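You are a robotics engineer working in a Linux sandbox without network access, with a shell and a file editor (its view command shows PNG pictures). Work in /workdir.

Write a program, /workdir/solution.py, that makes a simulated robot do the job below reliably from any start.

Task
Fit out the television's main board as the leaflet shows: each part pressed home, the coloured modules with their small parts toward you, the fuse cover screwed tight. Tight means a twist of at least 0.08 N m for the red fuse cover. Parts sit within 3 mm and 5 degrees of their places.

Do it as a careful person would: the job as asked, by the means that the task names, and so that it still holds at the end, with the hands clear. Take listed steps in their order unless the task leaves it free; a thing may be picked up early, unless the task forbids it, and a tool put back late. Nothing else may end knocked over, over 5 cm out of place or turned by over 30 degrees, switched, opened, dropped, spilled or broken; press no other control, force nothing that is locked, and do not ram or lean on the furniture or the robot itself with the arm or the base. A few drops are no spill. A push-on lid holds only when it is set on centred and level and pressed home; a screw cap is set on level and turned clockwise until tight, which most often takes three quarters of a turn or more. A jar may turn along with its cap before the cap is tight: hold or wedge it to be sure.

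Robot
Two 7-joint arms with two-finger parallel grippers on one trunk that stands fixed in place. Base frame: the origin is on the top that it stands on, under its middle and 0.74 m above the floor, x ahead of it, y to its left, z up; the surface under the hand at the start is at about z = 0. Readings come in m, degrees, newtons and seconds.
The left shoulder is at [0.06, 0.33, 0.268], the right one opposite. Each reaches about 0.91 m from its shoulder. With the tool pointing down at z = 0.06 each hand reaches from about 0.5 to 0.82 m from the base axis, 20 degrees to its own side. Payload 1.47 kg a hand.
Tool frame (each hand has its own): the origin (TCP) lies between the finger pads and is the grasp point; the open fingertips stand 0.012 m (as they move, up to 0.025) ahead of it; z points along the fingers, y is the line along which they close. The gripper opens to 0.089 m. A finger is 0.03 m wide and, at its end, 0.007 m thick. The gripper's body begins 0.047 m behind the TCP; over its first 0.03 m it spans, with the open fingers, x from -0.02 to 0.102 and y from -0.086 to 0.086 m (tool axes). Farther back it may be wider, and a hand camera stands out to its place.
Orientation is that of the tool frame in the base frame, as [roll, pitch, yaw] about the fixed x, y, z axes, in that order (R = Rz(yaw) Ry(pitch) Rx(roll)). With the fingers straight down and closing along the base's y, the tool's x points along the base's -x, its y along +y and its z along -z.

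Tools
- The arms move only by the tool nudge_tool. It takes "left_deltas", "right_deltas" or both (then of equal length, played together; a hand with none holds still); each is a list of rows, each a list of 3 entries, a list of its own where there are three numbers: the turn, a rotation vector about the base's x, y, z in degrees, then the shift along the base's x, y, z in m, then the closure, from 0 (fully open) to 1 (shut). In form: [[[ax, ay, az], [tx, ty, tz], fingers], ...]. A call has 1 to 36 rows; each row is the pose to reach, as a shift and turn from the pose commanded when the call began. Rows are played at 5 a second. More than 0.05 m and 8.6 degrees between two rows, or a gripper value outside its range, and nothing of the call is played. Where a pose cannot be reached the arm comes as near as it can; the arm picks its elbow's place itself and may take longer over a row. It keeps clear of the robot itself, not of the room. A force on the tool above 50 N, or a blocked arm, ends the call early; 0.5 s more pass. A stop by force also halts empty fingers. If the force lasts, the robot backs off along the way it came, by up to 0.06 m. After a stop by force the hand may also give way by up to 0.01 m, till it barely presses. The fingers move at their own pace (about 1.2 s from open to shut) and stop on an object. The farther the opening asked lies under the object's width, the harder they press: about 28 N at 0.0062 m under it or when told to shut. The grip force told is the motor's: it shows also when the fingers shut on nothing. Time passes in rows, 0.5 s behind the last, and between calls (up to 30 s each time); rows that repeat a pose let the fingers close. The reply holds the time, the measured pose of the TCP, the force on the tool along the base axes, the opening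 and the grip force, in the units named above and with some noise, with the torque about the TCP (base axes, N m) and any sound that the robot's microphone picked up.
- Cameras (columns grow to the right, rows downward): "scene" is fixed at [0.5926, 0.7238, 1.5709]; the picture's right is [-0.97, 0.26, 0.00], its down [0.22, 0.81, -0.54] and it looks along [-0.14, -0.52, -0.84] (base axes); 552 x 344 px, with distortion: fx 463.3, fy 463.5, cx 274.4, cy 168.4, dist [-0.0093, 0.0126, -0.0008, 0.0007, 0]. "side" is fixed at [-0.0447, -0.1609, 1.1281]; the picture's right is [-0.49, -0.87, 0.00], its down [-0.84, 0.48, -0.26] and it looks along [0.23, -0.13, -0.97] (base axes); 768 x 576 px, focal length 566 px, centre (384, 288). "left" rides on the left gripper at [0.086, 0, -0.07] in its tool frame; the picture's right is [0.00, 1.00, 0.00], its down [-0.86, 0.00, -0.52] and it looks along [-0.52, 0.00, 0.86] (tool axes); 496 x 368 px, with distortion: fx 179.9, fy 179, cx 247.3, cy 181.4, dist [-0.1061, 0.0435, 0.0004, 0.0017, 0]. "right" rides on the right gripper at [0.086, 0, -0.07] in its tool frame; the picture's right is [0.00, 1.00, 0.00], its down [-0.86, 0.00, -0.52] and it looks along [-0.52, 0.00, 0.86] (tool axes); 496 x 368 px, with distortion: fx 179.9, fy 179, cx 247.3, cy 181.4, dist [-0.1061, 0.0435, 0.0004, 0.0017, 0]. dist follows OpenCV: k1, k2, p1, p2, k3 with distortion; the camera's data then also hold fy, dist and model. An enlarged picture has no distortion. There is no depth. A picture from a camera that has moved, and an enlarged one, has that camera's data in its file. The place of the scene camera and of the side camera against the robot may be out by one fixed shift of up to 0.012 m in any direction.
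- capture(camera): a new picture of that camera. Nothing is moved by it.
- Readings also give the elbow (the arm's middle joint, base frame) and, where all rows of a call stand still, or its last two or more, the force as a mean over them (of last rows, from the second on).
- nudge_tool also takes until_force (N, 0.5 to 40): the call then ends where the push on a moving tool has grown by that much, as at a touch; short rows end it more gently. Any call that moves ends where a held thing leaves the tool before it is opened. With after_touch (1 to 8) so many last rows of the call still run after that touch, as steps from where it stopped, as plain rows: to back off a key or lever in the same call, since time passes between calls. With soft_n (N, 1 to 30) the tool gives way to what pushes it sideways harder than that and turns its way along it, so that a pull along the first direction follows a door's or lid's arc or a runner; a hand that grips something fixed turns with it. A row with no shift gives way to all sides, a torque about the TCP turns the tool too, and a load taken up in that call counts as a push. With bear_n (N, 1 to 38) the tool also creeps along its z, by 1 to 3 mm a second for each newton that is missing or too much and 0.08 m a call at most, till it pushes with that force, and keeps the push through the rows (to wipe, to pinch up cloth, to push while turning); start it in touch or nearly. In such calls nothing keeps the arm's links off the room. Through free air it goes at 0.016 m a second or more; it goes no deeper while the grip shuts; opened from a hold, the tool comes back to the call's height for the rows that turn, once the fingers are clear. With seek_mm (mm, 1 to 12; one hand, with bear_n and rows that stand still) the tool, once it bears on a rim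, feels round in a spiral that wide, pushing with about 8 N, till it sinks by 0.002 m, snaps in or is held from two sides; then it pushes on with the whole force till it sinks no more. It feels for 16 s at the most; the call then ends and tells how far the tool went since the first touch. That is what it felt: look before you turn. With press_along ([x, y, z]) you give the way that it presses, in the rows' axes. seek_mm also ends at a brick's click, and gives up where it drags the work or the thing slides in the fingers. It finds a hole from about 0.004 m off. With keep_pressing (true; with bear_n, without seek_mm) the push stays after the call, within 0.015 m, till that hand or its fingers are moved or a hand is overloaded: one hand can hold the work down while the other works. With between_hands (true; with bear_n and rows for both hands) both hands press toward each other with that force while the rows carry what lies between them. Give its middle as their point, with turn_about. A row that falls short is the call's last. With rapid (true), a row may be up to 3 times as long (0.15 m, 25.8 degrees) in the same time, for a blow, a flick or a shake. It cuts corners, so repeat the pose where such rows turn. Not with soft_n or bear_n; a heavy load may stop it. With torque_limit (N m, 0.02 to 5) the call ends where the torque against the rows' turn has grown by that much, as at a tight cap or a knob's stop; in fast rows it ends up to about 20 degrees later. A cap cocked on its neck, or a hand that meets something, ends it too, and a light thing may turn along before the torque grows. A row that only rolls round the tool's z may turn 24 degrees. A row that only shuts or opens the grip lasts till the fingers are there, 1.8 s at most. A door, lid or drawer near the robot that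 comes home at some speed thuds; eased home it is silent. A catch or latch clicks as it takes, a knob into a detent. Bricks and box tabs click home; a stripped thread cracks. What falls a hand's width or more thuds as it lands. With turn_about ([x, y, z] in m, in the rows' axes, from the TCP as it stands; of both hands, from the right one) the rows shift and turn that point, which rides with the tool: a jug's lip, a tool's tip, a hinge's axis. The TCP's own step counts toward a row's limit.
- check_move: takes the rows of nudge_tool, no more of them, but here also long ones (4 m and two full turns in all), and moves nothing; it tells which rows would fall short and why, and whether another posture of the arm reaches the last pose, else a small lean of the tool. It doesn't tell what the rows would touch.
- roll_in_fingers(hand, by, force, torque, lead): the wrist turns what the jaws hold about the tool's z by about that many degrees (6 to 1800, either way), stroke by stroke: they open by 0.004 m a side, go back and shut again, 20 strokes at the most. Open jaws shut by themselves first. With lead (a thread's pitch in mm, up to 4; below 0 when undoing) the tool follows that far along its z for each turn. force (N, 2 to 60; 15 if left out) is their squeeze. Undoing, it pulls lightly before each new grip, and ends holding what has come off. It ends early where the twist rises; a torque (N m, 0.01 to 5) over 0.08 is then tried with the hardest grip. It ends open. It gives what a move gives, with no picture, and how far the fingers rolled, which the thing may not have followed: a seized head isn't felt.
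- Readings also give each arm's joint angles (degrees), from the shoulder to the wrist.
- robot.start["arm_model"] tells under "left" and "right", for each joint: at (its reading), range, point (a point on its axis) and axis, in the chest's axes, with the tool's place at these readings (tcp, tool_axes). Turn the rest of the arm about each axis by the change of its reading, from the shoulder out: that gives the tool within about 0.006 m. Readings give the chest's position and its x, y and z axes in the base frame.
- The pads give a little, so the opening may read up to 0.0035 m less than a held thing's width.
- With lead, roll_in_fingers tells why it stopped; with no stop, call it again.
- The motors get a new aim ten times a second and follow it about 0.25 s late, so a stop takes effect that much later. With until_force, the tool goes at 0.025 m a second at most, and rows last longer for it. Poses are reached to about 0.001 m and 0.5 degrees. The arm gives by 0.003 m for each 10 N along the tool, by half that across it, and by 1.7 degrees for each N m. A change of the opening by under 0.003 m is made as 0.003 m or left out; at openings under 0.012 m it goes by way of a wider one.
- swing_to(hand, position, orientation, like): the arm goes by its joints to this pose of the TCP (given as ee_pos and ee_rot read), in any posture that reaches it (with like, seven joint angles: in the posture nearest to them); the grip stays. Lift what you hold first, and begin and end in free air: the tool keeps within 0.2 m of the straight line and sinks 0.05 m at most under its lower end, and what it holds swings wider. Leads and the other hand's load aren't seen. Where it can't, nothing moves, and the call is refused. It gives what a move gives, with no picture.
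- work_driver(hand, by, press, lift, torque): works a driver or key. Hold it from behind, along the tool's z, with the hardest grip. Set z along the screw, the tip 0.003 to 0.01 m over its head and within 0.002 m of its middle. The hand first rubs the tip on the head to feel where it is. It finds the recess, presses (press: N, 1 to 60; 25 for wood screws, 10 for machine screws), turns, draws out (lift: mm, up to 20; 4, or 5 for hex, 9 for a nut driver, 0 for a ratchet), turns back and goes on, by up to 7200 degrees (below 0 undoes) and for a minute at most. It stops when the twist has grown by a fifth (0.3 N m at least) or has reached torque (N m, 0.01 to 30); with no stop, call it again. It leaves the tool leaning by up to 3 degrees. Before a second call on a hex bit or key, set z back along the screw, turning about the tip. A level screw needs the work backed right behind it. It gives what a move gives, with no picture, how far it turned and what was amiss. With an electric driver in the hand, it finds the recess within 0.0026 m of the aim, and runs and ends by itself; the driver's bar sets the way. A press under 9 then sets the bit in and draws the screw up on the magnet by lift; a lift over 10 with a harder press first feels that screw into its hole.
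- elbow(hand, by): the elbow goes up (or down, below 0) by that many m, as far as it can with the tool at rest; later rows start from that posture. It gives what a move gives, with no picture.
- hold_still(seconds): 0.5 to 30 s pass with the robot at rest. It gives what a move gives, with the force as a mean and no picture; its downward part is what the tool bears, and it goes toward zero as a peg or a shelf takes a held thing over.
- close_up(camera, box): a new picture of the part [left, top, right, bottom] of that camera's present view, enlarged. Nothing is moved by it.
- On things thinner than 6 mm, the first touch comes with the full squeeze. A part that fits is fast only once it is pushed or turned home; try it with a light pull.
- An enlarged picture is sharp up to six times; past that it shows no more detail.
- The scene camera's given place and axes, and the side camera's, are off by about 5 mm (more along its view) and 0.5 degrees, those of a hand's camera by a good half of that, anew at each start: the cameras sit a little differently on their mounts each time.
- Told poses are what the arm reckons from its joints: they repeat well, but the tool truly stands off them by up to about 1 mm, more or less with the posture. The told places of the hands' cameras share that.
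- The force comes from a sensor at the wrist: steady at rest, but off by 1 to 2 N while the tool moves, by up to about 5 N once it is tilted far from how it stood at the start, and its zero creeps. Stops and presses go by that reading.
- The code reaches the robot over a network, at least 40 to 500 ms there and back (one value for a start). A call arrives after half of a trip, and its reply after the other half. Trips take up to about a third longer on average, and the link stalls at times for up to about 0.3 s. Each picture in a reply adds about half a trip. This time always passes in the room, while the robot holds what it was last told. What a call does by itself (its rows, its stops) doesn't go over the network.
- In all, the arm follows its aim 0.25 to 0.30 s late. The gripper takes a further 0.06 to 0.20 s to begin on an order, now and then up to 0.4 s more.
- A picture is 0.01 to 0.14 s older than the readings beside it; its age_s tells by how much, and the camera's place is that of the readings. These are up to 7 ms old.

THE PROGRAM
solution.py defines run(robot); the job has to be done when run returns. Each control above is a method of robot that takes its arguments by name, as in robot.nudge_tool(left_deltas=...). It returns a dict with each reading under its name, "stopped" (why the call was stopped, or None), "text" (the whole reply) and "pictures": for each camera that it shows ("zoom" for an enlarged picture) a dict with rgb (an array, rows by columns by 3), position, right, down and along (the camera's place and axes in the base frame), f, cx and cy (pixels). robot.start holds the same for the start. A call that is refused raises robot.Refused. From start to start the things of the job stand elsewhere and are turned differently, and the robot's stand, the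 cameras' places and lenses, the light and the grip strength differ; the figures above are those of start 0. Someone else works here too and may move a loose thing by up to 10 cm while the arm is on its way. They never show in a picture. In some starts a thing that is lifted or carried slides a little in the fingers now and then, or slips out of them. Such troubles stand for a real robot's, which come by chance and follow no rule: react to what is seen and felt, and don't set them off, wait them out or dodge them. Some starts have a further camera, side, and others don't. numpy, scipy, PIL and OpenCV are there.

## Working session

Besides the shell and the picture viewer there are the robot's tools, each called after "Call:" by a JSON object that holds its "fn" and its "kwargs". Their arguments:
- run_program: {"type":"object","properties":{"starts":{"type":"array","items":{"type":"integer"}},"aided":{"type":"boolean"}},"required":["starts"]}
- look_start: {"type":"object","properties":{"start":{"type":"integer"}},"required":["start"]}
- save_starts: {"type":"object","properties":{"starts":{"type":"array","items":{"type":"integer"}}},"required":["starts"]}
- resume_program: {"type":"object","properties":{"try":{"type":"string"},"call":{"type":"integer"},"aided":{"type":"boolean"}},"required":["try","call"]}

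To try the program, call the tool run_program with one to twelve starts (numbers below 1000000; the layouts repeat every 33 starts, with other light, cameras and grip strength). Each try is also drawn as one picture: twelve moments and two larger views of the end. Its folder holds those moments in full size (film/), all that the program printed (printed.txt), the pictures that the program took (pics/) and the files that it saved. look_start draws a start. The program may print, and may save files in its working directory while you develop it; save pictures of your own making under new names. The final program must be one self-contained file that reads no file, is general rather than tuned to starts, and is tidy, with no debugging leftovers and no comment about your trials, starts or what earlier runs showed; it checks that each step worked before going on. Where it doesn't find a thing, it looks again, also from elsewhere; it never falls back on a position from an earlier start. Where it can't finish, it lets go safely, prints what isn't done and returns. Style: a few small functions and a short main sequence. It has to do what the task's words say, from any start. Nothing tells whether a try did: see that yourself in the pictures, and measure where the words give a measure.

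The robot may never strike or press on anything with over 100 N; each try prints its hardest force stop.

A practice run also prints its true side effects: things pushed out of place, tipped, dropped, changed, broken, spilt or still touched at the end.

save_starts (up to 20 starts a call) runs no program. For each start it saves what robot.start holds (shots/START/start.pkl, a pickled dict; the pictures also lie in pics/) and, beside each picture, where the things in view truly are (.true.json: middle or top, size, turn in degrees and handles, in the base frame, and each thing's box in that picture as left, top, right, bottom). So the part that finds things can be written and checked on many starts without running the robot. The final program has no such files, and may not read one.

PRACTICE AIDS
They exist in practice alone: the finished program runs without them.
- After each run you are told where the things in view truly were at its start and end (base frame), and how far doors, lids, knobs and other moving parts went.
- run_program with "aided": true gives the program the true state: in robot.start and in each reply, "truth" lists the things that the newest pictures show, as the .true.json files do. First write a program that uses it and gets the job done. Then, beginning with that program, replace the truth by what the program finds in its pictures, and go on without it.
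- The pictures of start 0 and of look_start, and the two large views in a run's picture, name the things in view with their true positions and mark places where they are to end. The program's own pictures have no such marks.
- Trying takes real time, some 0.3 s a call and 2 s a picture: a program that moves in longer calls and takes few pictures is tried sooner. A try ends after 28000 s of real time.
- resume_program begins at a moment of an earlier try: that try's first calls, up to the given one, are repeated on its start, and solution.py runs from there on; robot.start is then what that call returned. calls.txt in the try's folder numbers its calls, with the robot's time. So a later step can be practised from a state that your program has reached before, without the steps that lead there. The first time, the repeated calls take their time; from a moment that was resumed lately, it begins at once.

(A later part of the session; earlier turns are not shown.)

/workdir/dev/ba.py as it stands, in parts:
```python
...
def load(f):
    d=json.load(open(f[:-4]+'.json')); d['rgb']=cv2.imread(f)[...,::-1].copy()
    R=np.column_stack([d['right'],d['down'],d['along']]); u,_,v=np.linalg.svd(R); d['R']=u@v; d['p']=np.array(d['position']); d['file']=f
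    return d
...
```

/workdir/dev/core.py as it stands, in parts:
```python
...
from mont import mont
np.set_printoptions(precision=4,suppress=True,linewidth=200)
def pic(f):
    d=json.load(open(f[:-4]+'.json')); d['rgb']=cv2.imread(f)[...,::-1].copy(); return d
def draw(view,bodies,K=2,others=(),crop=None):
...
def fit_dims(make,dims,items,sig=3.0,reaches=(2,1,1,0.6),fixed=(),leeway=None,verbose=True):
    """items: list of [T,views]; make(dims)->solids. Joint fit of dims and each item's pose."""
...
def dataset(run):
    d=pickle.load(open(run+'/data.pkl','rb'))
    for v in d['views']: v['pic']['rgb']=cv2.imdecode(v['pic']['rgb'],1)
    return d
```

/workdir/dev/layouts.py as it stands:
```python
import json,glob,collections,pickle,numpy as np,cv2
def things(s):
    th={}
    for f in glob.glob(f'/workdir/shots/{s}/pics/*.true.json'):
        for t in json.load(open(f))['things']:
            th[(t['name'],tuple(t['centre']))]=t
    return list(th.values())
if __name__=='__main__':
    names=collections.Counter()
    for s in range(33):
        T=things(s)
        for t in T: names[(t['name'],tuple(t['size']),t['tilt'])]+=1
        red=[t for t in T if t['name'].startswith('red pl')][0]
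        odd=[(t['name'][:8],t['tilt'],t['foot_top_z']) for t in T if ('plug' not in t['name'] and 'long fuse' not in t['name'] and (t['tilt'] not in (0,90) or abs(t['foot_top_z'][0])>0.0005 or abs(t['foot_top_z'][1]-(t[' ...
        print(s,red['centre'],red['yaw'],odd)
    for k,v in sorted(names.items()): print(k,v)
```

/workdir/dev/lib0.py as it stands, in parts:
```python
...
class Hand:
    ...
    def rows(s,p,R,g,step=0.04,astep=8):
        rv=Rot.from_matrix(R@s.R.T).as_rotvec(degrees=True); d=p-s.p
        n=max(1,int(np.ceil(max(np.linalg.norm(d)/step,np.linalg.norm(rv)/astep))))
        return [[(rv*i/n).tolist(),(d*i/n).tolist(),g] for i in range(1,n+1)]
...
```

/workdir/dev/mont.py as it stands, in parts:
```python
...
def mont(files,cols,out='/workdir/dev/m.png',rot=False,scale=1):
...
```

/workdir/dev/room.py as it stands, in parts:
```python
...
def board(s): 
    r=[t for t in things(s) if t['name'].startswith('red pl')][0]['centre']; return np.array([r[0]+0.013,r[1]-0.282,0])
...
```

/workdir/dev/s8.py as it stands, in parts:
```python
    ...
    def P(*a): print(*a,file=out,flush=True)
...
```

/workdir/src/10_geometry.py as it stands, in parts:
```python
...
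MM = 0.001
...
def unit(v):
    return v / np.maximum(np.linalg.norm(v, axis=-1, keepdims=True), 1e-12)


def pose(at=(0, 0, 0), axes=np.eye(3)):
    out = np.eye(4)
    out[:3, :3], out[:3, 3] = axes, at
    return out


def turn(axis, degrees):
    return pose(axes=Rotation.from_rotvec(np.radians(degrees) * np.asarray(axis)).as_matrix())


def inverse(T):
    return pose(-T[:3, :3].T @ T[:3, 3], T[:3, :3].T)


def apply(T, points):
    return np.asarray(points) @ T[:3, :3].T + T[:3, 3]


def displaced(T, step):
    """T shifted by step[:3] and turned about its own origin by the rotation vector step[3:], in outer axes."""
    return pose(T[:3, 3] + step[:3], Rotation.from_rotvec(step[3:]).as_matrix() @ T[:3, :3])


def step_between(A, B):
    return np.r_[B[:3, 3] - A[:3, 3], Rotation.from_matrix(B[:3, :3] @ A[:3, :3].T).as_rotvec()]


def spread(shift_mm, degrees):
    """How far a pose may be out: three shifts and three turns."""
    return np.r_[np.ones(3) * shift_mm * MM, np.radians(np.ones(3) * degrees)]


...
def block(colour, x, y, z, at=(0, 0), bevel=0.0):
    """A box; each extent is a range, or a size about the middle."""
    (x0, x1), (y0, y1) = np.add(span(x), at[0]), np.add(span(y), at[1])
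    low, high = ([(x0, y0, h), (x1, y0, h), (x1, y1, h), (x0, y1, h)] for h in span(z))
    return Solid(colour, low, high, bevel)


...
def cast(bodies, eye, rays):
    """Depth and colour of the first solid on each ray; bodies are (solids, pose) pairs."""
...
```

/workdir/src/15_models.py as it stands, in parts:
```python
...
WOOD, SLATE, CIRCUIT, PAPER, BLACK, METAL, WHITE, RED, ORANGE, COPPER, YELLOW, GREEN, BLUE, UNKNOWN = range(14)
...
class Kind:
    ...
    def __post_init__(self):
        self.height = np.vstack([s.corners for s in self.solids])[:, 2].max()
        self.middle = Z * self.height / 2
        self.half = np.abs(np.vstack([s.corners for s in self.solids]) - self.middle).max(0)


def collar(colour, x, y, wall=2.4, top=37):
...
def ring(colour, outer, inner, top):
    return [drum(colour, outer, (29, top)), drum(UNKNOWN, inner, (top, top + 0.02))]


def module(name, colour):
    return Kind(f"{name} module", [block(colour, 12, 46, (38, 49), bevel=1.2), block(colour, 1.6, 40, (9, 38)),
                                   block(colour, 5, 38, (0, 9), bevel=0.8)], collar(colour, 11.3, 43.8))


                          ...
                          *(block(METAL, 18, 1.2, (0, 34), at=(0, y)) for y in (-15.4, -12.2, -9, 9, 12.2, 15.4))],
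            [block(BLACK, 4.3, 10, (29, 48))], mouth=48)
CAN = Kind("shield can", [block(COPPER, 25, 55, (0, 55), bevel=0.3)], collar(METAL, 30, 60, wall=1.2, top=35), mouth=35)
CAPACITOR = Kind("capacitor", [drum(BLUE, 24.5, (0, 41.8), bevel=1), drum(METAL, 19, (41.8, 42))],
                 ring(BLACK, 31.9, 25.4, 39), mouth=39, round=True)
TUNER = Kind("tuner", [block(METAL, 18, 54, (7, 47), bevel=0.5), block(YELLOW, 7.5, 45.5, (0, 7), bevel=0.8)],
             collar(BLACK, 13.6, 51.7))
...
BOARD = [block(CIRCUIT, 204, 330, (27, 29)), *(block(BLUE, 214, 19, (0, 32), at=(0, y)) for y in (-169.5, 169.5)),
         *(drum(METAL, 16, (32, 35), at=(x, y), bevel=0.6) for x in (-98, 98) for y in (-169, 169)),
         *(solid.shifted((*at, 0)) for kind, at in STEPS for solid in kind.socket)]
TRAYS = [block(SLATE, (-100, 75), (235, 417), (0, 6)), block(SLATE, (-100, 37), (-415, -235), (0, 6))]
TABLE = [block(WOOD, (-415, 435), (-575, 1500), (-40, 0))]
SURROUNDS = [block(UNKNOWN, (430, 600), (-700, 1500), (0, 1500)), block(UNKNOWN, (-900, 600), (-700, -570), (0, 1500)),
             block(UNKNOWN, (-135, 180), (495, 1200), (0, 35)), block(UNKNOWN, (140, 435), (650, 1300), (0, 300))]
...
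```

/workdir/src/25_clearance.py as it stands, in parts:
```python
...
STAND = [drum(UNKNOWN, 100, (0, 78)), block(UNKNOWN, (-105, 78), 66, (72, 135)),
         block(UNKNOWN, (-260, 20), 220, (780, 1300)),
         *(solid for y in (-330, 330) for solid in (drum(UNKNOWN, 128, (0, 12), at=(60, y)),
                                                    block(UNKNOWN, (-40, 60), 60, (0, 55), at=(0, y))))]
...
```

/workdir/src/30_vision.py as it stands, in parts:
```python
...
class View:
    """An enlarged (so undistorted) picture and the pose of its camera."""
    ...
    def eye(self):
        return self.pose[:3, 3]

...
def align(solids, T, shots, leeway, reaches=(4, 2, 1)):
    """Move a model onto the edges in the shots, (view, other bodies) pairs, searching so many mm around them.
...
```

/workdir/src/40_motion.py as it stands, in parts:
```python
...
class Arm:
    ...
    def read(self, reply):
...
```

View /workdir/dev/m.png

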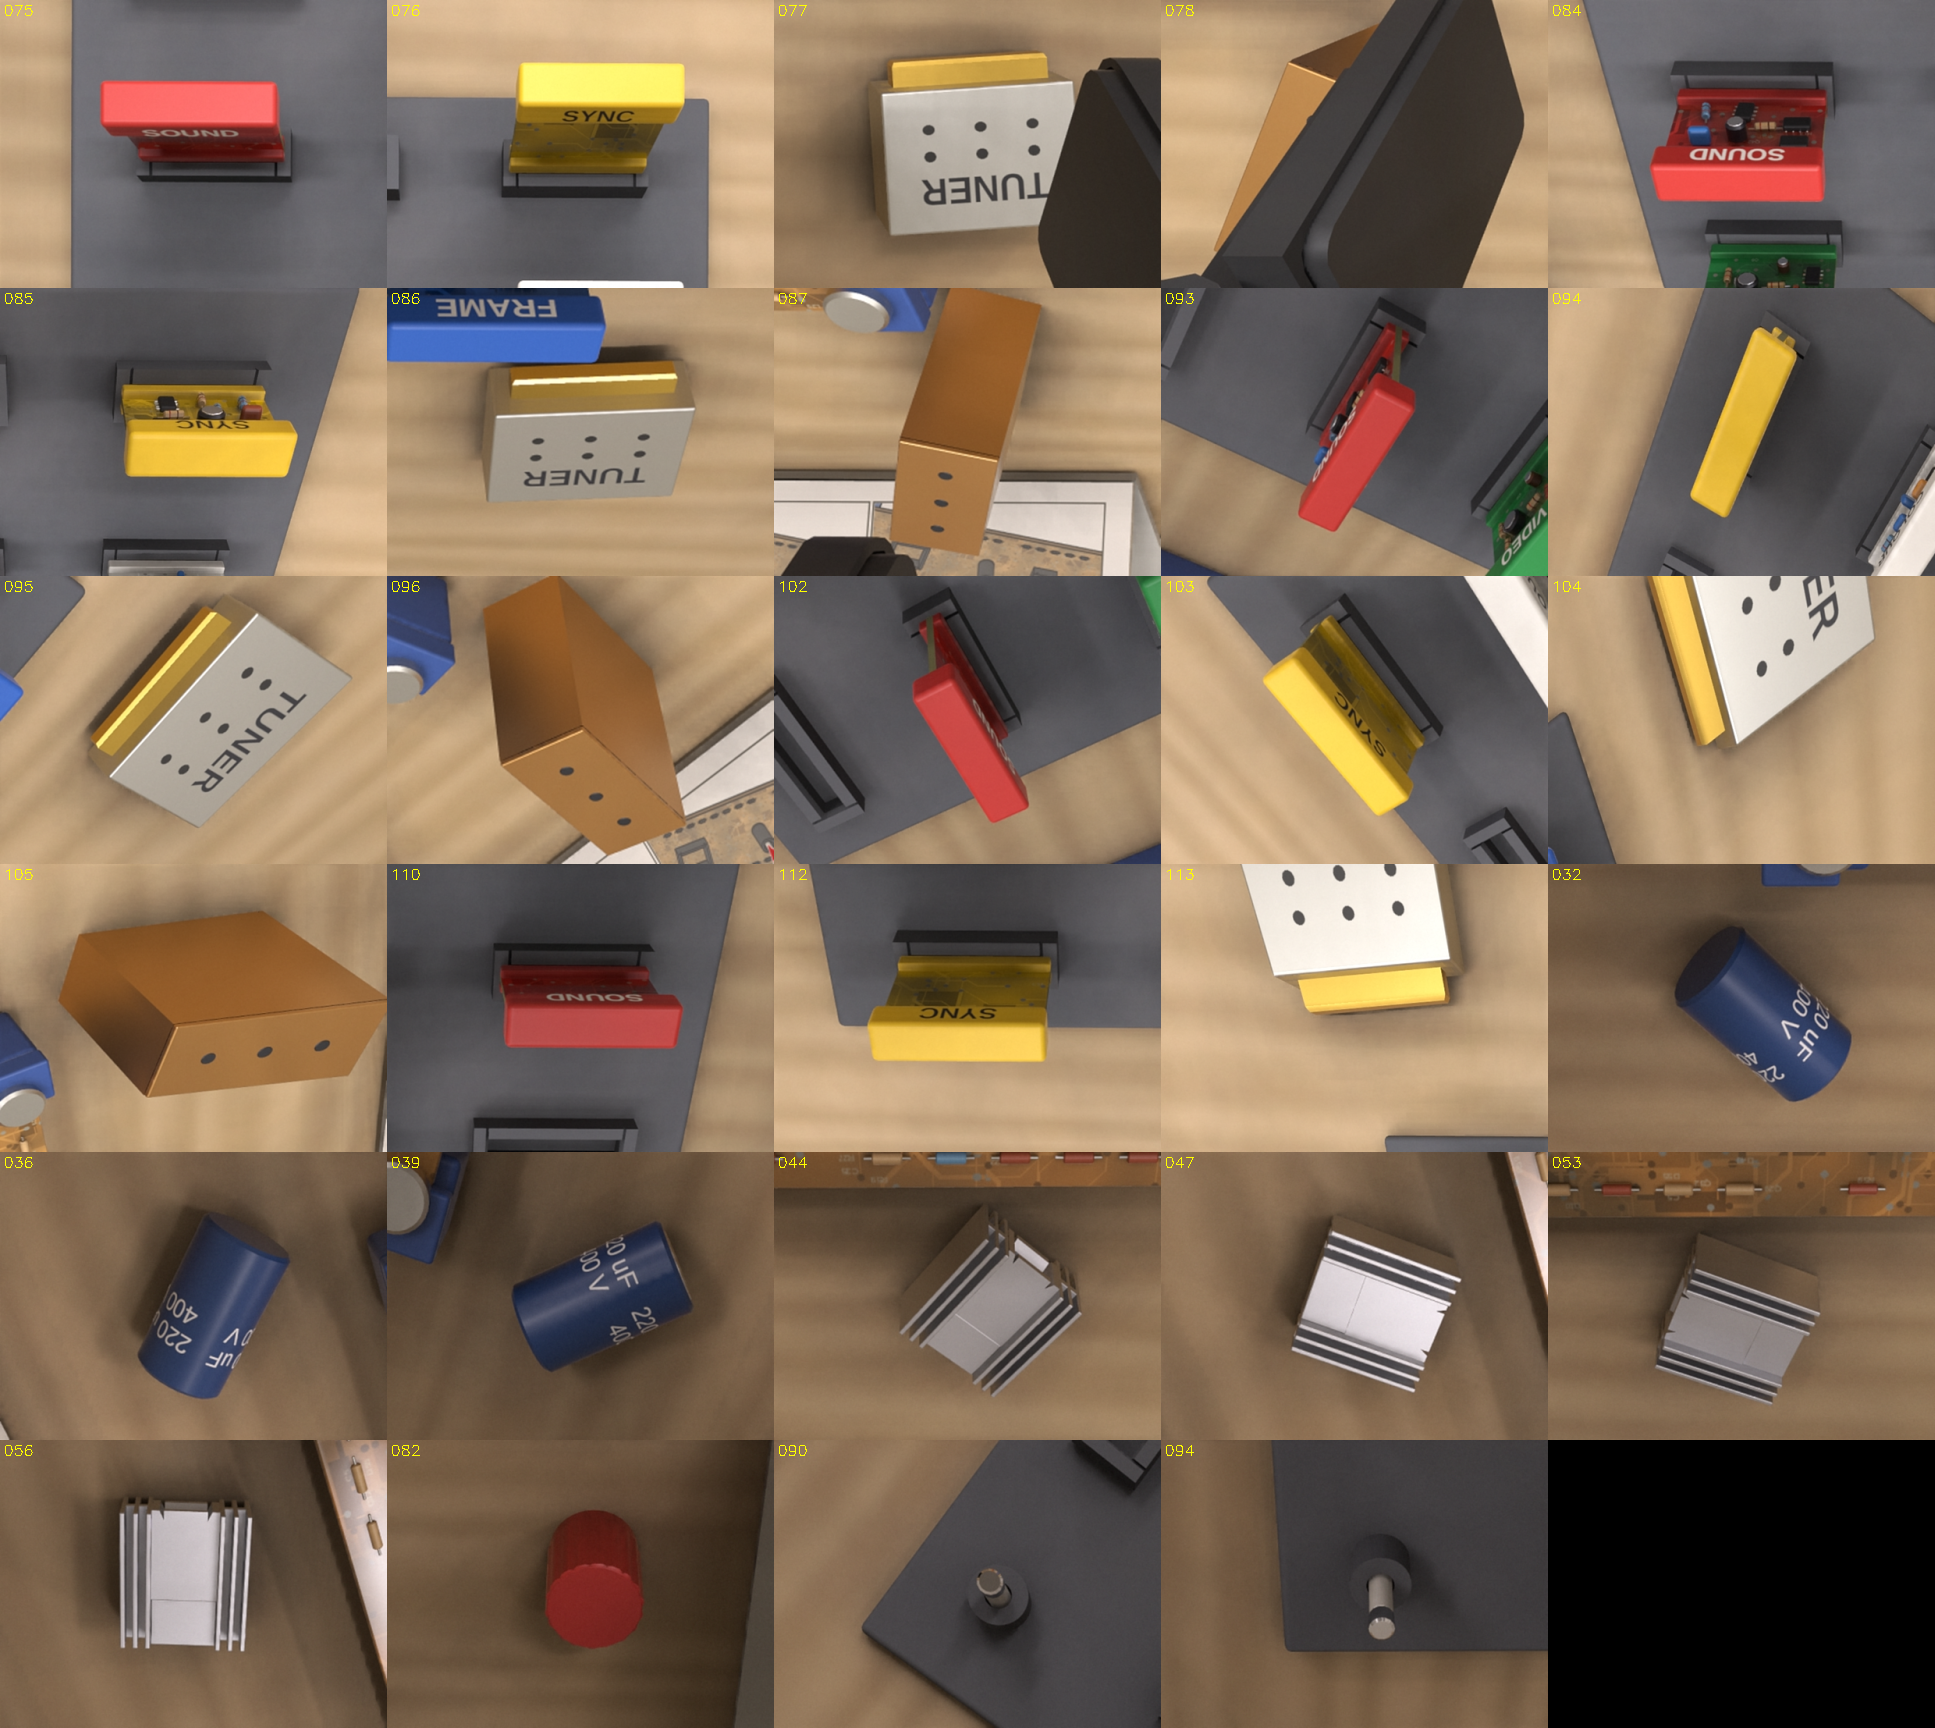

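```bash
cd /workdir && cat >> src/30_vision.py <<'E'


def solve_mount(views, seen, board):
    """The camera's mount and the board's pose that best explain where each view has seen the board."""
    marks = np.array([(u, v, 0.034) for u in (-0.09, 0, 0.09) for v in (-0.16, -0.05, 0.05, 0.16)])
    leeway = np.r_[spread(4, 0.4), spread([50, 50, 0.5], [0.05, 0.05, 5])]

    def bearings(camera, T):
        return unit(apply(inverse(camera) @ T, marks))

    def misses(x):
        mount, T = displaced(np.eye(4), x[:6]), displaced(board, x[6:])
        errors = [bearings(view.told @ mount, T) - bearings(view.pose, where) for view, where in zip(views, seen)]
        return np.r_[np.ravel(errors) / 0.002, x / leeway]

    x = least_squares(misses, np.zeros(12), x_scale=leeway, loss="soft_l1").x
    return displaced(np.eye(4), x[:6]), displaced(board, x[6:])
E
cat > dev/cal13.py <<'E'
from core import *
out={}
for s in (0,2,3,6,8,9,15,18,21,24,25,27):
    d=dataset(f'runs/013_start{s}'); out[s]={}
    for side in ('left','right'):
        pics=[v['pic'] for v in d['views'] if v['tag']=='board' and v['side']==side]
        M,B=np.eye(4),d['B']
        for it in range(3):
            vs=[View(p,M) for p in pics]; res=[]
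            for v in vs:
                starts=[B] if it else [pose([a,b,0])@B for a in (-.004,0,.004) for b in (-.004,0,.004)]
                res.append(max((align(BOARD,T,[(v,())],spread([6,6,3],[.5,.5,1]),(3,2,1)) for T in starts),key=lambda r:r[1]))
            M,B=solve_mount(vs,[r[0] for r in res],d['B'])
        print(s,side,step_between(np.eye(4),M)*[1e3,1e3,1e3,57.3,57.3,57.3],(step_between(d['B'],B)*[1e3,1e3,1e3,57.3,57.3,57.3]).round(2),np.round([r[1] for r in res],2),np.round([np.linalg.norm((r[0]-B)[:2,3])*1e3 for r in res],1))
        out[s][side]=(M,B)
pickle.dump(out,open('dev/cal13.pkl','wb'))
E
sed -i 's/precision=4/precision=2/' dev/core.py; time python3 dev/cal13.py
```

```text
0 left [-0.95  4.69  3.08  0.11  0.17 -0.16] [ 0.32  1.18 -0.72  0.04 -0.01 -0.25] [0.59 0.58 0.58 0.58] [0.4 0.2 0.2 0.2]
0 right [-3.33  1.26 -2.16  0.16 -0.28  0.33] [-0.01  0.52  0.21  0.04  0.   -0.51] [0.59 0.55 0.54 0.62] [0.1 0.2 0.3 0.2]
2 left [-0.98  3.57 -1.5  -0.14 -0.26 -0.12] [-0.2   1.3  -0.04  0.02 -0.01  0.16] [0.64 0.61 0.65 0.64] [0.1 0.1 0.2 0.1]
2 right [ 2.31 -3.41  1.51 -0.03 -0.32 -0.19] [-0.21  0.77  0.04  0.03 -0.   -0.05] [0.68 0.63 0.66 0.69] [0.2 0.1 0.1 0.1]
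3 left [ 2.68  2.38 -0.68  0.14  0.02  0.14] [-1.99  0.52 -1.72  0.05  0.02 -0.28] [0.57 0.53 0.56 0.55] [0.3 0.2 0.1 0.1]
3 right [ 0.86  2.24 -2.63 -0.18 -0.02 -0.04] [-0.3   0.06 -0.05  0.01 -0.01 -0.22] [0.63 0.59 0.64 0.61] [0.1 0.1 0.  0.2]
6 left [4.66 1.97 0.53 0.44 0.14 0.05] [-0.61  1.36 -0.01  0.07 -0.01 -0.06] [0.6  0.59 0.62 0.61] [0.1 0.3 0.2 0.1]
6 right [ 0.24  0.32 -5.98  0.17 -0.01 -0.02] [-0.76  0.79 -0.04  0.03  0.    0.  ] [0.67 0.61 0.64 0.68] [0.2 0.1 0.2 0.2]
8 left [ 0.94  3.48 -0.31  0.2   0.11  0.01] [-0.14 -0.33 -0.03  0.07 -0.01  0.13] [0.54 0.51 0.57 0.53] [0.2 0.2 0.3 0.2]
8 right [-0.44  0.71  1.86  0.02 -0.08 -0.06] [-0.03 -0.34  0.02  0.   -0.01 -0.37] [0.67 0.62 0.65 0.63] [0.1 0.2 0.1 0. ]
9 left [ 1.84  1.16  3.8   0.29 -0.11 -0.08] [-0.65  0.14  0.02  0.03 -0.   -0.29] [0.55 0.56 0.61 0.58] [0.5 0.3 0.1 0.2]
9 right [ 0.97  0.63 -1.89  0.31  0.12  0.05] [-0.65 -0.18 -0.03 -0.02  0.    0.09] [0.69 0.62 0.66 0.65] [0.1 0.2 0.2 0.1]
15 left [ 0.99  3.8  -0.58  0.36 -0.01 -0.03] [-0.17  0.69 -0.03  0.05 -0.01 -0.13] [0.57 0.55 0.6  0.57] [0.2 0.2 0.3 0.2]
15 right [-4.3  -1.22 -0.28  0.01  0.08  0.11] [ 0.06  0.34  0.01  0.04 -0.   -0.2 ] [0.57 0.56 0.59 0.59] [0.2 0.  0.2 0.2]
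18 left [ 0.17  0.3  -0.53  0.14  0.16  0.08] [-0.25  0.09 -0.01  0.01 -0.01  0.34] [0.59 0.58 0.63 0.61] [0.2 0.3 0.1 0. ]
18 right [ 1.53 -0.62  0.8   0.04 -0.08 -0.08] [ 0.19  0.06  0.01  0.01 -0.   -0.27] [0.64 0.6  0.63 0.64] [0.1 0.1 0.1 0.1]
21 left [-0.96  2.49  0.73 -0.11  0.13  0.09] [ 0.87 -0.12 -0.97 -0.02 -0.02 -0.32] [0.65 0.63 0.61 0.65] [0.3 0.3 0.4 0. ]
21 right [-0.39  3.32 -0.84 -0.17  0.27  0.14] [-0.15  0.01 -0.03  0.03 -0.01  0.43] [0.64 0.6  0.63 0.61] [0.  0.2 0.  0. ]
24 left [ 0.63  1.69 -5.27  0.2  -0.39 -0.21] [-1.22 -0.25 -0.06  0.01 -0.01 -0.19] [0.63 0.61 0.65 0.64] [0.2 0.1 0.2 0.2]
24 right [ 1.49  0.91  1.51 -0.02  0.24  0.15] [-0.86  0.27  0.02  0.08 -0.01  0.13] [0.52 0.51 0.54 0.52] [0.3 0.2 0.1 0.2]
25 left [ 1.23  0.03 -4.52  0.25 -0.   -0.03] [-0.55  0.55 -0.04  0.01 -0.   -0.1 ] [0.65 0.6  0.65 0.64] [0.1 0.2 0.1 0. ]
25 right [-0.12 -2.29 -5.49 -0.11 -0.01 -0.  ] [ 0.11 -0.62 -0.03 -0.    0.   -0.14] [0.67 0.62 0.65 0.68] [0.1 0.1 0.2 0.1]
27 left [ 1.02 -0.    4.4   0.21  0.06  0.02] [-0.91 -0.06  0.04  0.02 -0.01  0.05] [0.66 0.63 0.66 0.66] [0.1 0.2 0.1 0.1]
27 right [ 0.75  0.84 -3.98 -0.13 -0.06 -0.05] [-1.09  0.42 -0.04  0.02 -0.01 -0.42] [0.66 0.62 0.65 0.68] [0.  0.  0.1 0.1]
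real	0m57.308s
user	0m57.081s
sys	0m0.176s
```

```bash
cd /workdir && python3 - <<'E'
import sys; sys.path.insert(0,'dev')
from layouts import things
import collections
c=collections.Counter()
for s in range(33):
    for t in things(s): c[(t['name'],tuple(t['size']))]+=1
for k,v in sorted(c.items()): print(k,v)
print([t for t in things(0) if 'red pl' in t['name'] or 'fuse' in t['name']])
E
cat > dev/fit_left.py <<'E'
from core import *
def V(run,ids,m): return [View(pic(glob.glob(f'runs/{run}*/pics/{i:03d}_zoom.png')[0]),m) for i in ids]
C=pickle.load(open('dev/cal13.pkl','rb')); ML,BL=C[0]['left']
def lying(c,heading,h,t): return pose([c[0],c[1],t/2*MM])@turn(Z,heading)@turn(Y,90)@pose([0,0,-h/2*MM])
def mod(d): return [block(0,d['x'],d['y'],(d['b0'],d['h']),bevel=d['b']),block(0,d['px'],d['py'],(d['fh'],d['b0'])),block(0,d['fx'],d['fy'],(0,d['fh']),bevel=.8)]
def nest(d): return [block(0,d['ox'],d['oy'],(6,d['h'])),block(0,d['ix'],d['iy'],(d['h'],d['h']+.02))]
def tuner(d): return [block(0,d['x'],d['y'],(d['fh'],d['h']),bevel=.5),block(0,d['fx'],d['fy'],(0,d['fh']),bevel=.8)]
def can(d): return [block(0,d['x'],d['y'],(0,d['h']),bevel=.3)]
ims=[]
its=[[pose([.297,-.008,.0075]),V('007',(75,84,93,102,110),ML)],[pose([.237,.078,.0075]),V('007',(76,85,94,103,112),ML)]]
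d=dict(x=12,y=46,b0=38,h=49,b=1.2,px=1.6,py=40,fh=9,fx=5,fy=38)
nd=dict(ox=13,oy=46,h=14,ix=8,iy=41)
for it in its:
    it[0],s=align(mod(d),it[0],[(v,[(nest(nd)[:0],np.eye(4))]) for v in it[1]],spread(2,1)); print(s,it[0][:3,3]*1e3)
d=fit_dims(mod,d,its,sig=2,leeway=spread([2,2,1],[1,1,2]),fixed=('h',)); print([it[0][:3,3]*1e3 for it in its])
ni=[[pose([*it[0][:2,3],0]),it[1]] for it in its]
for a,b in zip(ni,its):
    for v in a[1]: v.others=[(mod(d),b[0])]
nd=fit_dims(nest,nd,ni,sig=3,reaches=(3,2,1,.6),leeway=spread([1,1,.01],[.01,.01,.1]))
ims+=[draw(v,[(mod(d),it[0]),(nest(nd),n[0])]) for it,n in zip(its,ni) for v in it[1][1:4]]
vs=V('007',(86,95,104,113),ML); d=dict(x=18,y=54,fh=7,h=47,fx=7.5,fy=45.5)
T,s=max((align(tuner(d),lying((.44,.119),hd,47,18),[(v,()) for v in vs],spread([4,4,.3],[.1,.1,10])) for hd in range(0,360,10)),key=lambda r:r[1])
its=[[T,vs]]; d=fit_dims(tuner,d,its,sig=2,leeway=spread([2,2,1],[1,1,2])); ims+=[draw(v,[(tuner(d),its[0][0])]) for v in vs[:3]]
vs=V('007',(87,96,105),ML); d=dict(x=25,y=55,h=55)
T,s=max((align(can(d),pose([.466,-.112,0])@turn(Z,hd),[(v,()) for v in vs],spread([4,4,.3],[.1,.1,10])) for hd in range(0,180,10)),key=lambda r:r[1])
its=[[T,vs]]; d=fit_dims(can,d,its,sig=2,leeway=spread([2,2,1],[1,1,2])); ims+=[draw(v,[(can(d),its[0][0])]) for v in vs]
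mont(ims,4,scale=.48)
E
python3 dev/fit_left.py
```

```text
('blue plug-in module', (0.046, 0.012, 0.049)) 33
('copper shield can', (0.055, 0.025, 0.055)) 66
('flyback transformer', (0.046, 0.031, 0.06)) 33
('green plug-in module', (0.046, 0.012, 0.049)) 33
('heat sink', (0.032, 0.018, 0.034)) 40
('long fuse', (0.006, 0.006, 0.032)) 26
('orange relay', (0.022, 0.018, 0.035)) 66
('power transformer', (0.044, 0.036, 0.045)) 33
('red plug-in module', (0.046, 0.012, 0.049)) 33
('smoothing capacitor', (0.025, 0.024, 0.042)) 66
('tuner module', (0.054, 0.018, 0.047)) 33
('white plug-in module', (0.046, 0.012, 0.049)) 33
('yellow plug-in module', (0.046, 0.012, 0.049)) 33
[{'name': 'long fuse', 'centre': [0.237, -0.675, 0.022], 'size': [0.006, 0.006, 0.032], 'yaw': -90.0, 'tilt': 0, 'foot_top_z': [0.006, 0.038]}, {'name': 'red plug-in module', 'centre': [0.297, -0.008, 0.032], 'size': [0.046, 0.012, 0.049], 'yaw': -90.0, 'tilt': 0, 'foot_top_z': [0.007, 0.056], 'box': [263, 67, 293, 76]}]
0.4540673342213185 [297.8   -6.51   7.41]
0.42259934585761727 [236.88  77.68   7.18]
support 0.43 x=11.54 y=45.87 b0=38.29 b=1.34 px=1.85 py=44.18 fh=7.80 fx=5.00? fy=37.84
[array([298.18,  -6.89,   7.63]), array([236.33,  78.65,   6.86])]
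support 0.35 ox=13.00? oy=47.11 h=13.43 ix=6.49 iy=41.00?
support 0.52 x=18.29 y=53.65 fh=6.45 h=46.30 fx=7.28 fy=44.14
support 0.52 x=25.00? y=55.49 h=54.99
```

View /workdir/dev/m.png

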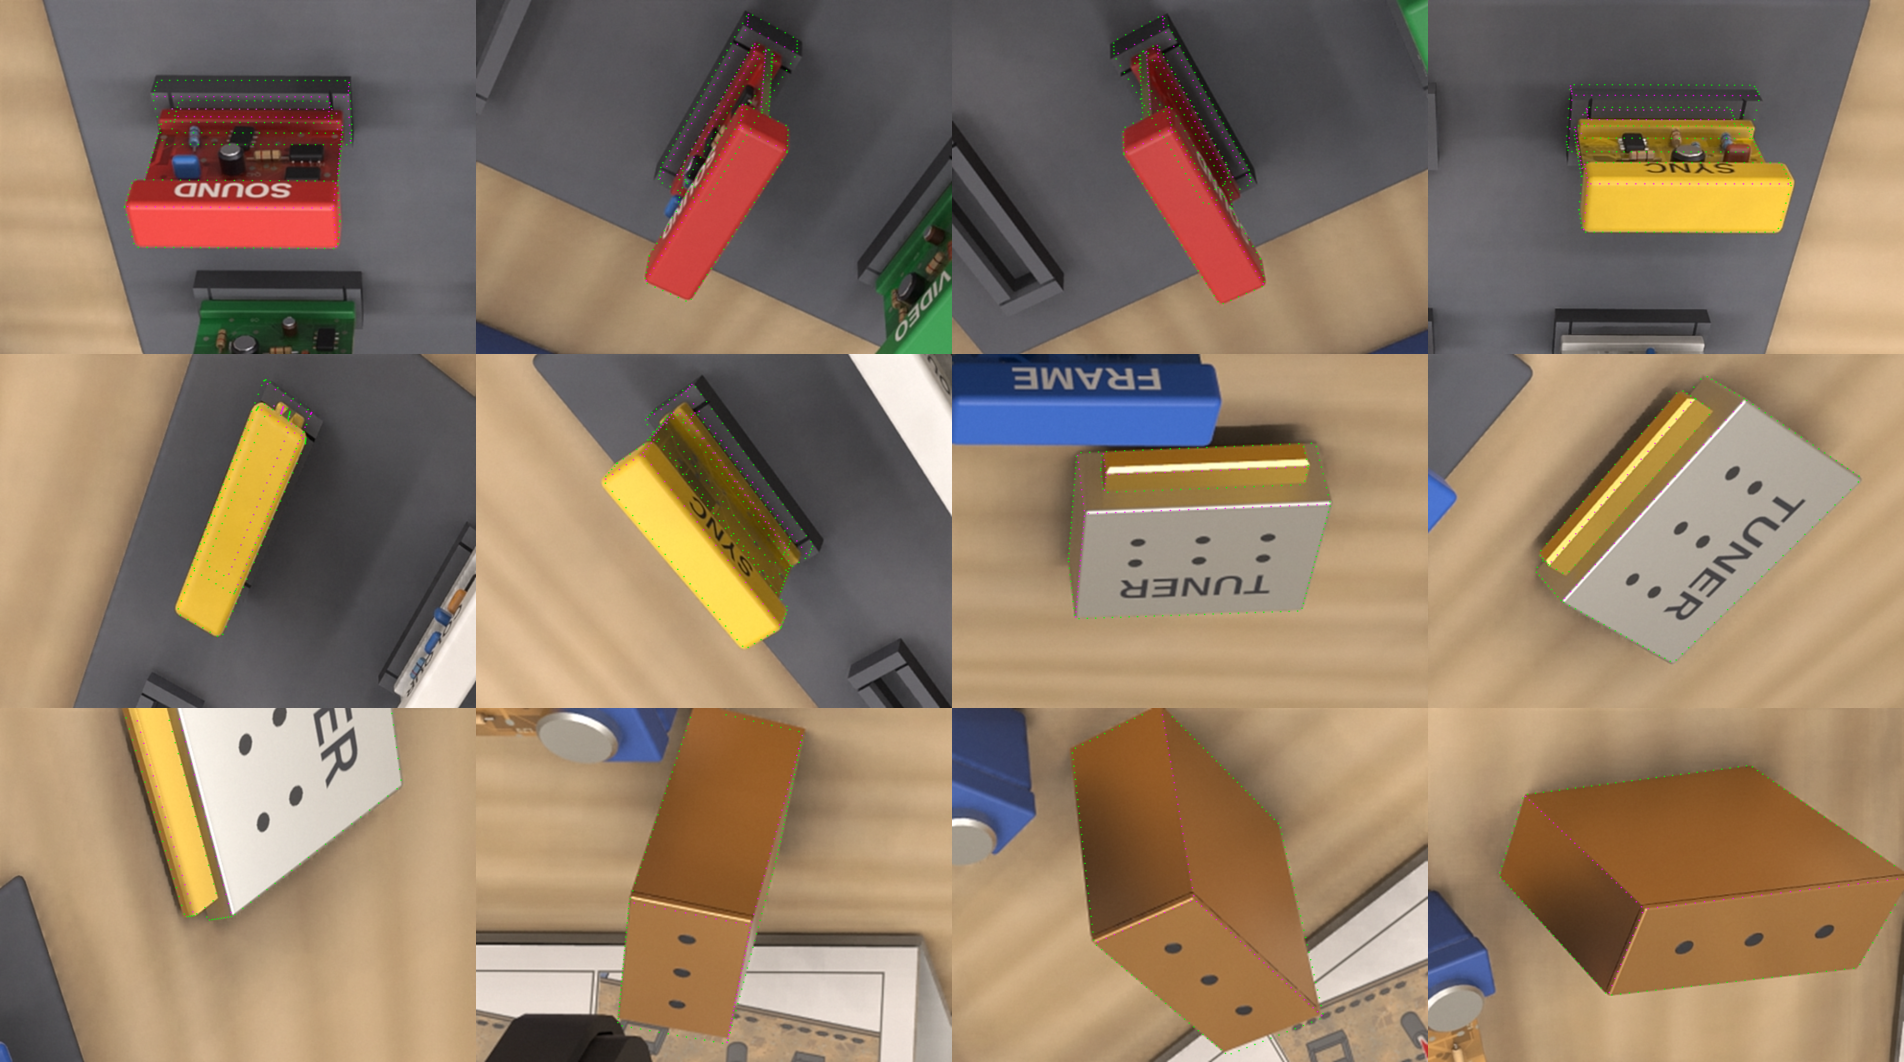

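```bash
cd /workdir && python3 - <<'E'
import re
p='src/15_models.py'; s=open(p).read()
s=s.replace('''        self.half = np.abs(np.vstack([s.corners for s in self.solids]) - self.middle).max(0)
''','''        self.half = np.abs(np.vstack([s.corners for s in self.solids]) - self.middle).max(0)
        self.skin = Skin(self.solids)
''')
s=s.replace('''block(colour, 1.6, 40, (9, 38)),
                                   block(colour, 5, 38, (0, 9), bevel=0.8)]''','''block(colour, 1.6, 44, (8, 38)),
                                   block(colour, 5, 38, (0, 8), bevel=0.8)]''')
s=s.replace('''[block(METAL, 18, 54, (7, 47), bevel=0.5), block(YELLOW, 7.5, 45.5, (0, 7), bevel=0.8)]''','''[block(METAL, 18, 54, (6.5, 46.6), bevel=0.5), block(YELLOW, 7.3, 44.5, (0, 6.5), bevel=0.8)]''')
s=s.replace("block(COPPER, 25, 55, (0, 55), bevel=0.3)","block(COPPER, 25.4, 55.4, (0, 55), bevel=0.3)")
s=s.replace("ring(BLACK, 31.9","ring(METAL, 31.9").replace("[block(BLACK, 4.3, 10, (29, 48))]","[block(METAL, 4.3, 10, (29, 48))]")
open(p,'w').write(s)
E
cat >> src/10_geometry.py <<'E'


class Skin:
    """Points spread evenly over what shows of some solids from six sides; each stands for the same area."""

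    def __init__(self, solids, count=400):
        corners = np.vstack([solid.corners for solid in solids])
        low, size = corners.min(0), np.ptp(corners, axis=0)
        self.area, rows = 2 * size @ np.roll(size, 1) / count, []
        for normal in (X, Y, Z, -X, -Y, -Z):
            counts = np.where(normal, 1, np.ceil(size / np.sqrt(self.area))).astype(int)
            eye = low + size / 2 + 50 * normal
            rays = low + size * (np.array(list(np.ndindex(*counts))) + 0.5) / counts - eye
            depth, colour = cast([(solids, np.eye(4))], eye, rays)
            hit = np.isfinite(depth)
            rows.append(np.c_[eye + rays[hit] * depth[hit, None], np.tile(normal, (hit.sum(), 1)), colour[hit]])
        self.points, self.normals, colours = np.split(np.vstack(rows), [3, 6], axis=1)
        self.colours = colours[:, 0].astype(int)
E
cat > dev/label0.py <<'E'
from core import *
from layouts import things
C=pickle.load(open('dev/cal13.pkl','rb'))
MIX=np.array([[1/3,1,0],[1/3,-1,1],[1/3,0,-1]],np.float32)
def tones(rgb): return np.log(cv2.resize(rgb[:368],None,fx=.5,fy=.5,interpolation=cv2.INTER_AREA).astype(np.float32)+10)@MIX
G=np.stack(np.meshgrid(np.arange(248),np.arange(184)),-1).reshape(-1,2)*2+.5
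for s in C:
    d=dataset(f'runs/013_start{s}')
    for side in ('left','right'):
        M,B=C[s][side]; row=[]
        for r in d['views']:
            if r['side']!=side or r['tag']=='board': continue
            v=View(r['pic'],M); t=tones(v.rgb).reshape(-1,3); rays=v.rays(G); P=v.eye-rays*(v.eye[2]/rays[:,2:])
            m=(P[:,0]>.1)&(P[:,0]<.55)&(abs(P[:,1])<.55)&(rays[:,2]<0)
            t0=time.time(); dep,col=cast([(TABLE+SURROUNDS+TRAYS+BOARD,B),(STAND,np.eye(4))],v.eye,rays); dt=time.time()-t0
            row.append(np.median(t[m&(col==WOOD)],0))
            if r['tag']=='wide': w=np.median(t[m],0)
        print(s,side,w,np.array(row)[:,0]-w[0],(np.array(row)[:,2]-w[2]),round(dt,2))
E
python3 dev/label0.py
```

```text
0 left [4.99 0.16 0.23] [0.06 0.03 0.15 0.08 0.12 0.02] [ 0.    0.01 -0.    0.01  0.01  0.01] 0.03
0 right [4.91 0.18 0.24] [ 0.04  0.03 -0.   -0.24 -0.11 -0.26] [0.   0.   0.01 0.01 0.   0.  ] 0.03
2 left [4.68 0.25 0.37] [0.05 0.13 0.24 0.19 0.27 0.11] [ 0.    0.01 -0.    0.    0.    0.  ] 0.03
2 right [4.66 0.18 0.34] [0.03 0.11 0.12 0.   0.28 0.  ] [0.01 0.01 0.   0.01 0.01 0.  ] 0.03
3 left [4.85 0.16 0.3 ] [ 0.06  0.06  0.03 -0.09  0.05 -0.04] [ 0.    0.01  0.01  0.01  0.   -0.  ] 0.03
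3 right [4.93 0.17 0.29] [ 0.04 -0.01 -0.1  -0.21 -0.04 -0.41] [ 0.01  0.01  0.01  0.01 -0.   -0.  ] 0.03
6 left [4.78 0.18 0.31] [ 0.04 -0.05  0.25  0.08  0.22  0.06] [ 0.    0.01 -0.    0.01 -0.01  0.01] 0.04
6 right [4.83 0.14 0.27] [ 0.02 -0.06 -0.01 -0.08 -0.01 -0.06] [0.01 0.01 0.01 0.01 0.   0.01] 0.03
8 left [4.88 0.16 0.29] [ 0.06  0.14  0.1   0.04  0.1  -0.11] [ 0.    0.    0.    0.01 -0.    0.01] 0.04
8 right [4.91 0.21 0.31] [ 0.    0.05  0.04 -0.25  0.01 -0.22] [0.01 0.01 0.01 0.01 0.01 0.01] 0.03
9 left [4.7  0.14 0.28] [0.05 0.03 0.18 0.06 0.24 0.06] [ 0.    0.   -0.    0.   -0.   -0.01] 0.04
9 right [4.77 0.19 0.3 ] [ 0.02 -0.09  0.01 -0.16  0.01 -0.14] [0.01 0.01 0.01 0.01 0.   0.01] 0.04
15 left [4.82 0.16 0.24] [0.04 0.06 0.3  0.13 0.26 0.11] [ 0.01  0.01 -0.01  0.01 -0.01  0.01] 0.04
15 right [4.74 0.14 0.22] [0.02 0.12 0.18 0.05 0.27 0.09] [0.01 0.01 0.   0.01 0.   0.01] 0.03
18 left [4.7  0.16 0.26] [0.05 0.02 0.26 0.1  0.19 0.1 ] [ 0.    0.01 -0.    0.   -0.    0.  ] 0.03
18 right [4.73 0.16 0.31] [ 0.02 -0.01  0.03 -0.19  0.15 -0.03] [0.01 0.01 0.   0.01 0.01 0.  ] 0.03
21 left [4.66 0.18 0.31] [ 0.06  0.03  0.15  0.01  0.13 -0.03] [0.   0.01 0.   0.01 0.01 0.  ] 0.03
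21 right [4.97 0.19 0.3 ] [ 0.01 -0.06 -0.2  -0.28 -0.31 -0.37] [ 0.01  0.01  0.01  0.01  0.01 -0.  ] 0.03
24 left [4.7  0.13 0.27] [0.05 0.07 0.25 0.1  0.2  0.09] [ 0.    0.01 -0.01  0.   -0.    0.  ] 0.03
24 right [4.87 0.14 0.26] [ 0.03  0.02  0.   -0.18  0.06 -0.04] [0.01 0.01 0.   0.01 0.01 0.  ] 0.03
25 left [4.64 0.18 0.29] [0.05 0.05 0.2  0.02 0.25 0.17] [ 0.    0.01 -0.01  0.   -0.01  0.01] 0.04
25 right [4.7  0.15 0.26] [ 0.02  0.06  0.08 -0.09  0.15 -0.02] [0.01 0.01 0.   0.01 0.01 0.01] 0.03
27 left [4.72 0.17 0.26] [0.05 0.08 0.24 0.13 0.22 0.  ] [ 0.    0.01 -0.01  0.   -0.    0.  ] 0.04
27 right [4.74 0.16 0.26] [ 0.02  0.04  0.15 -0.08  0.11 -0.06] [0.01 0.01 0.   0.01 0.01 0.01] 0.03
```

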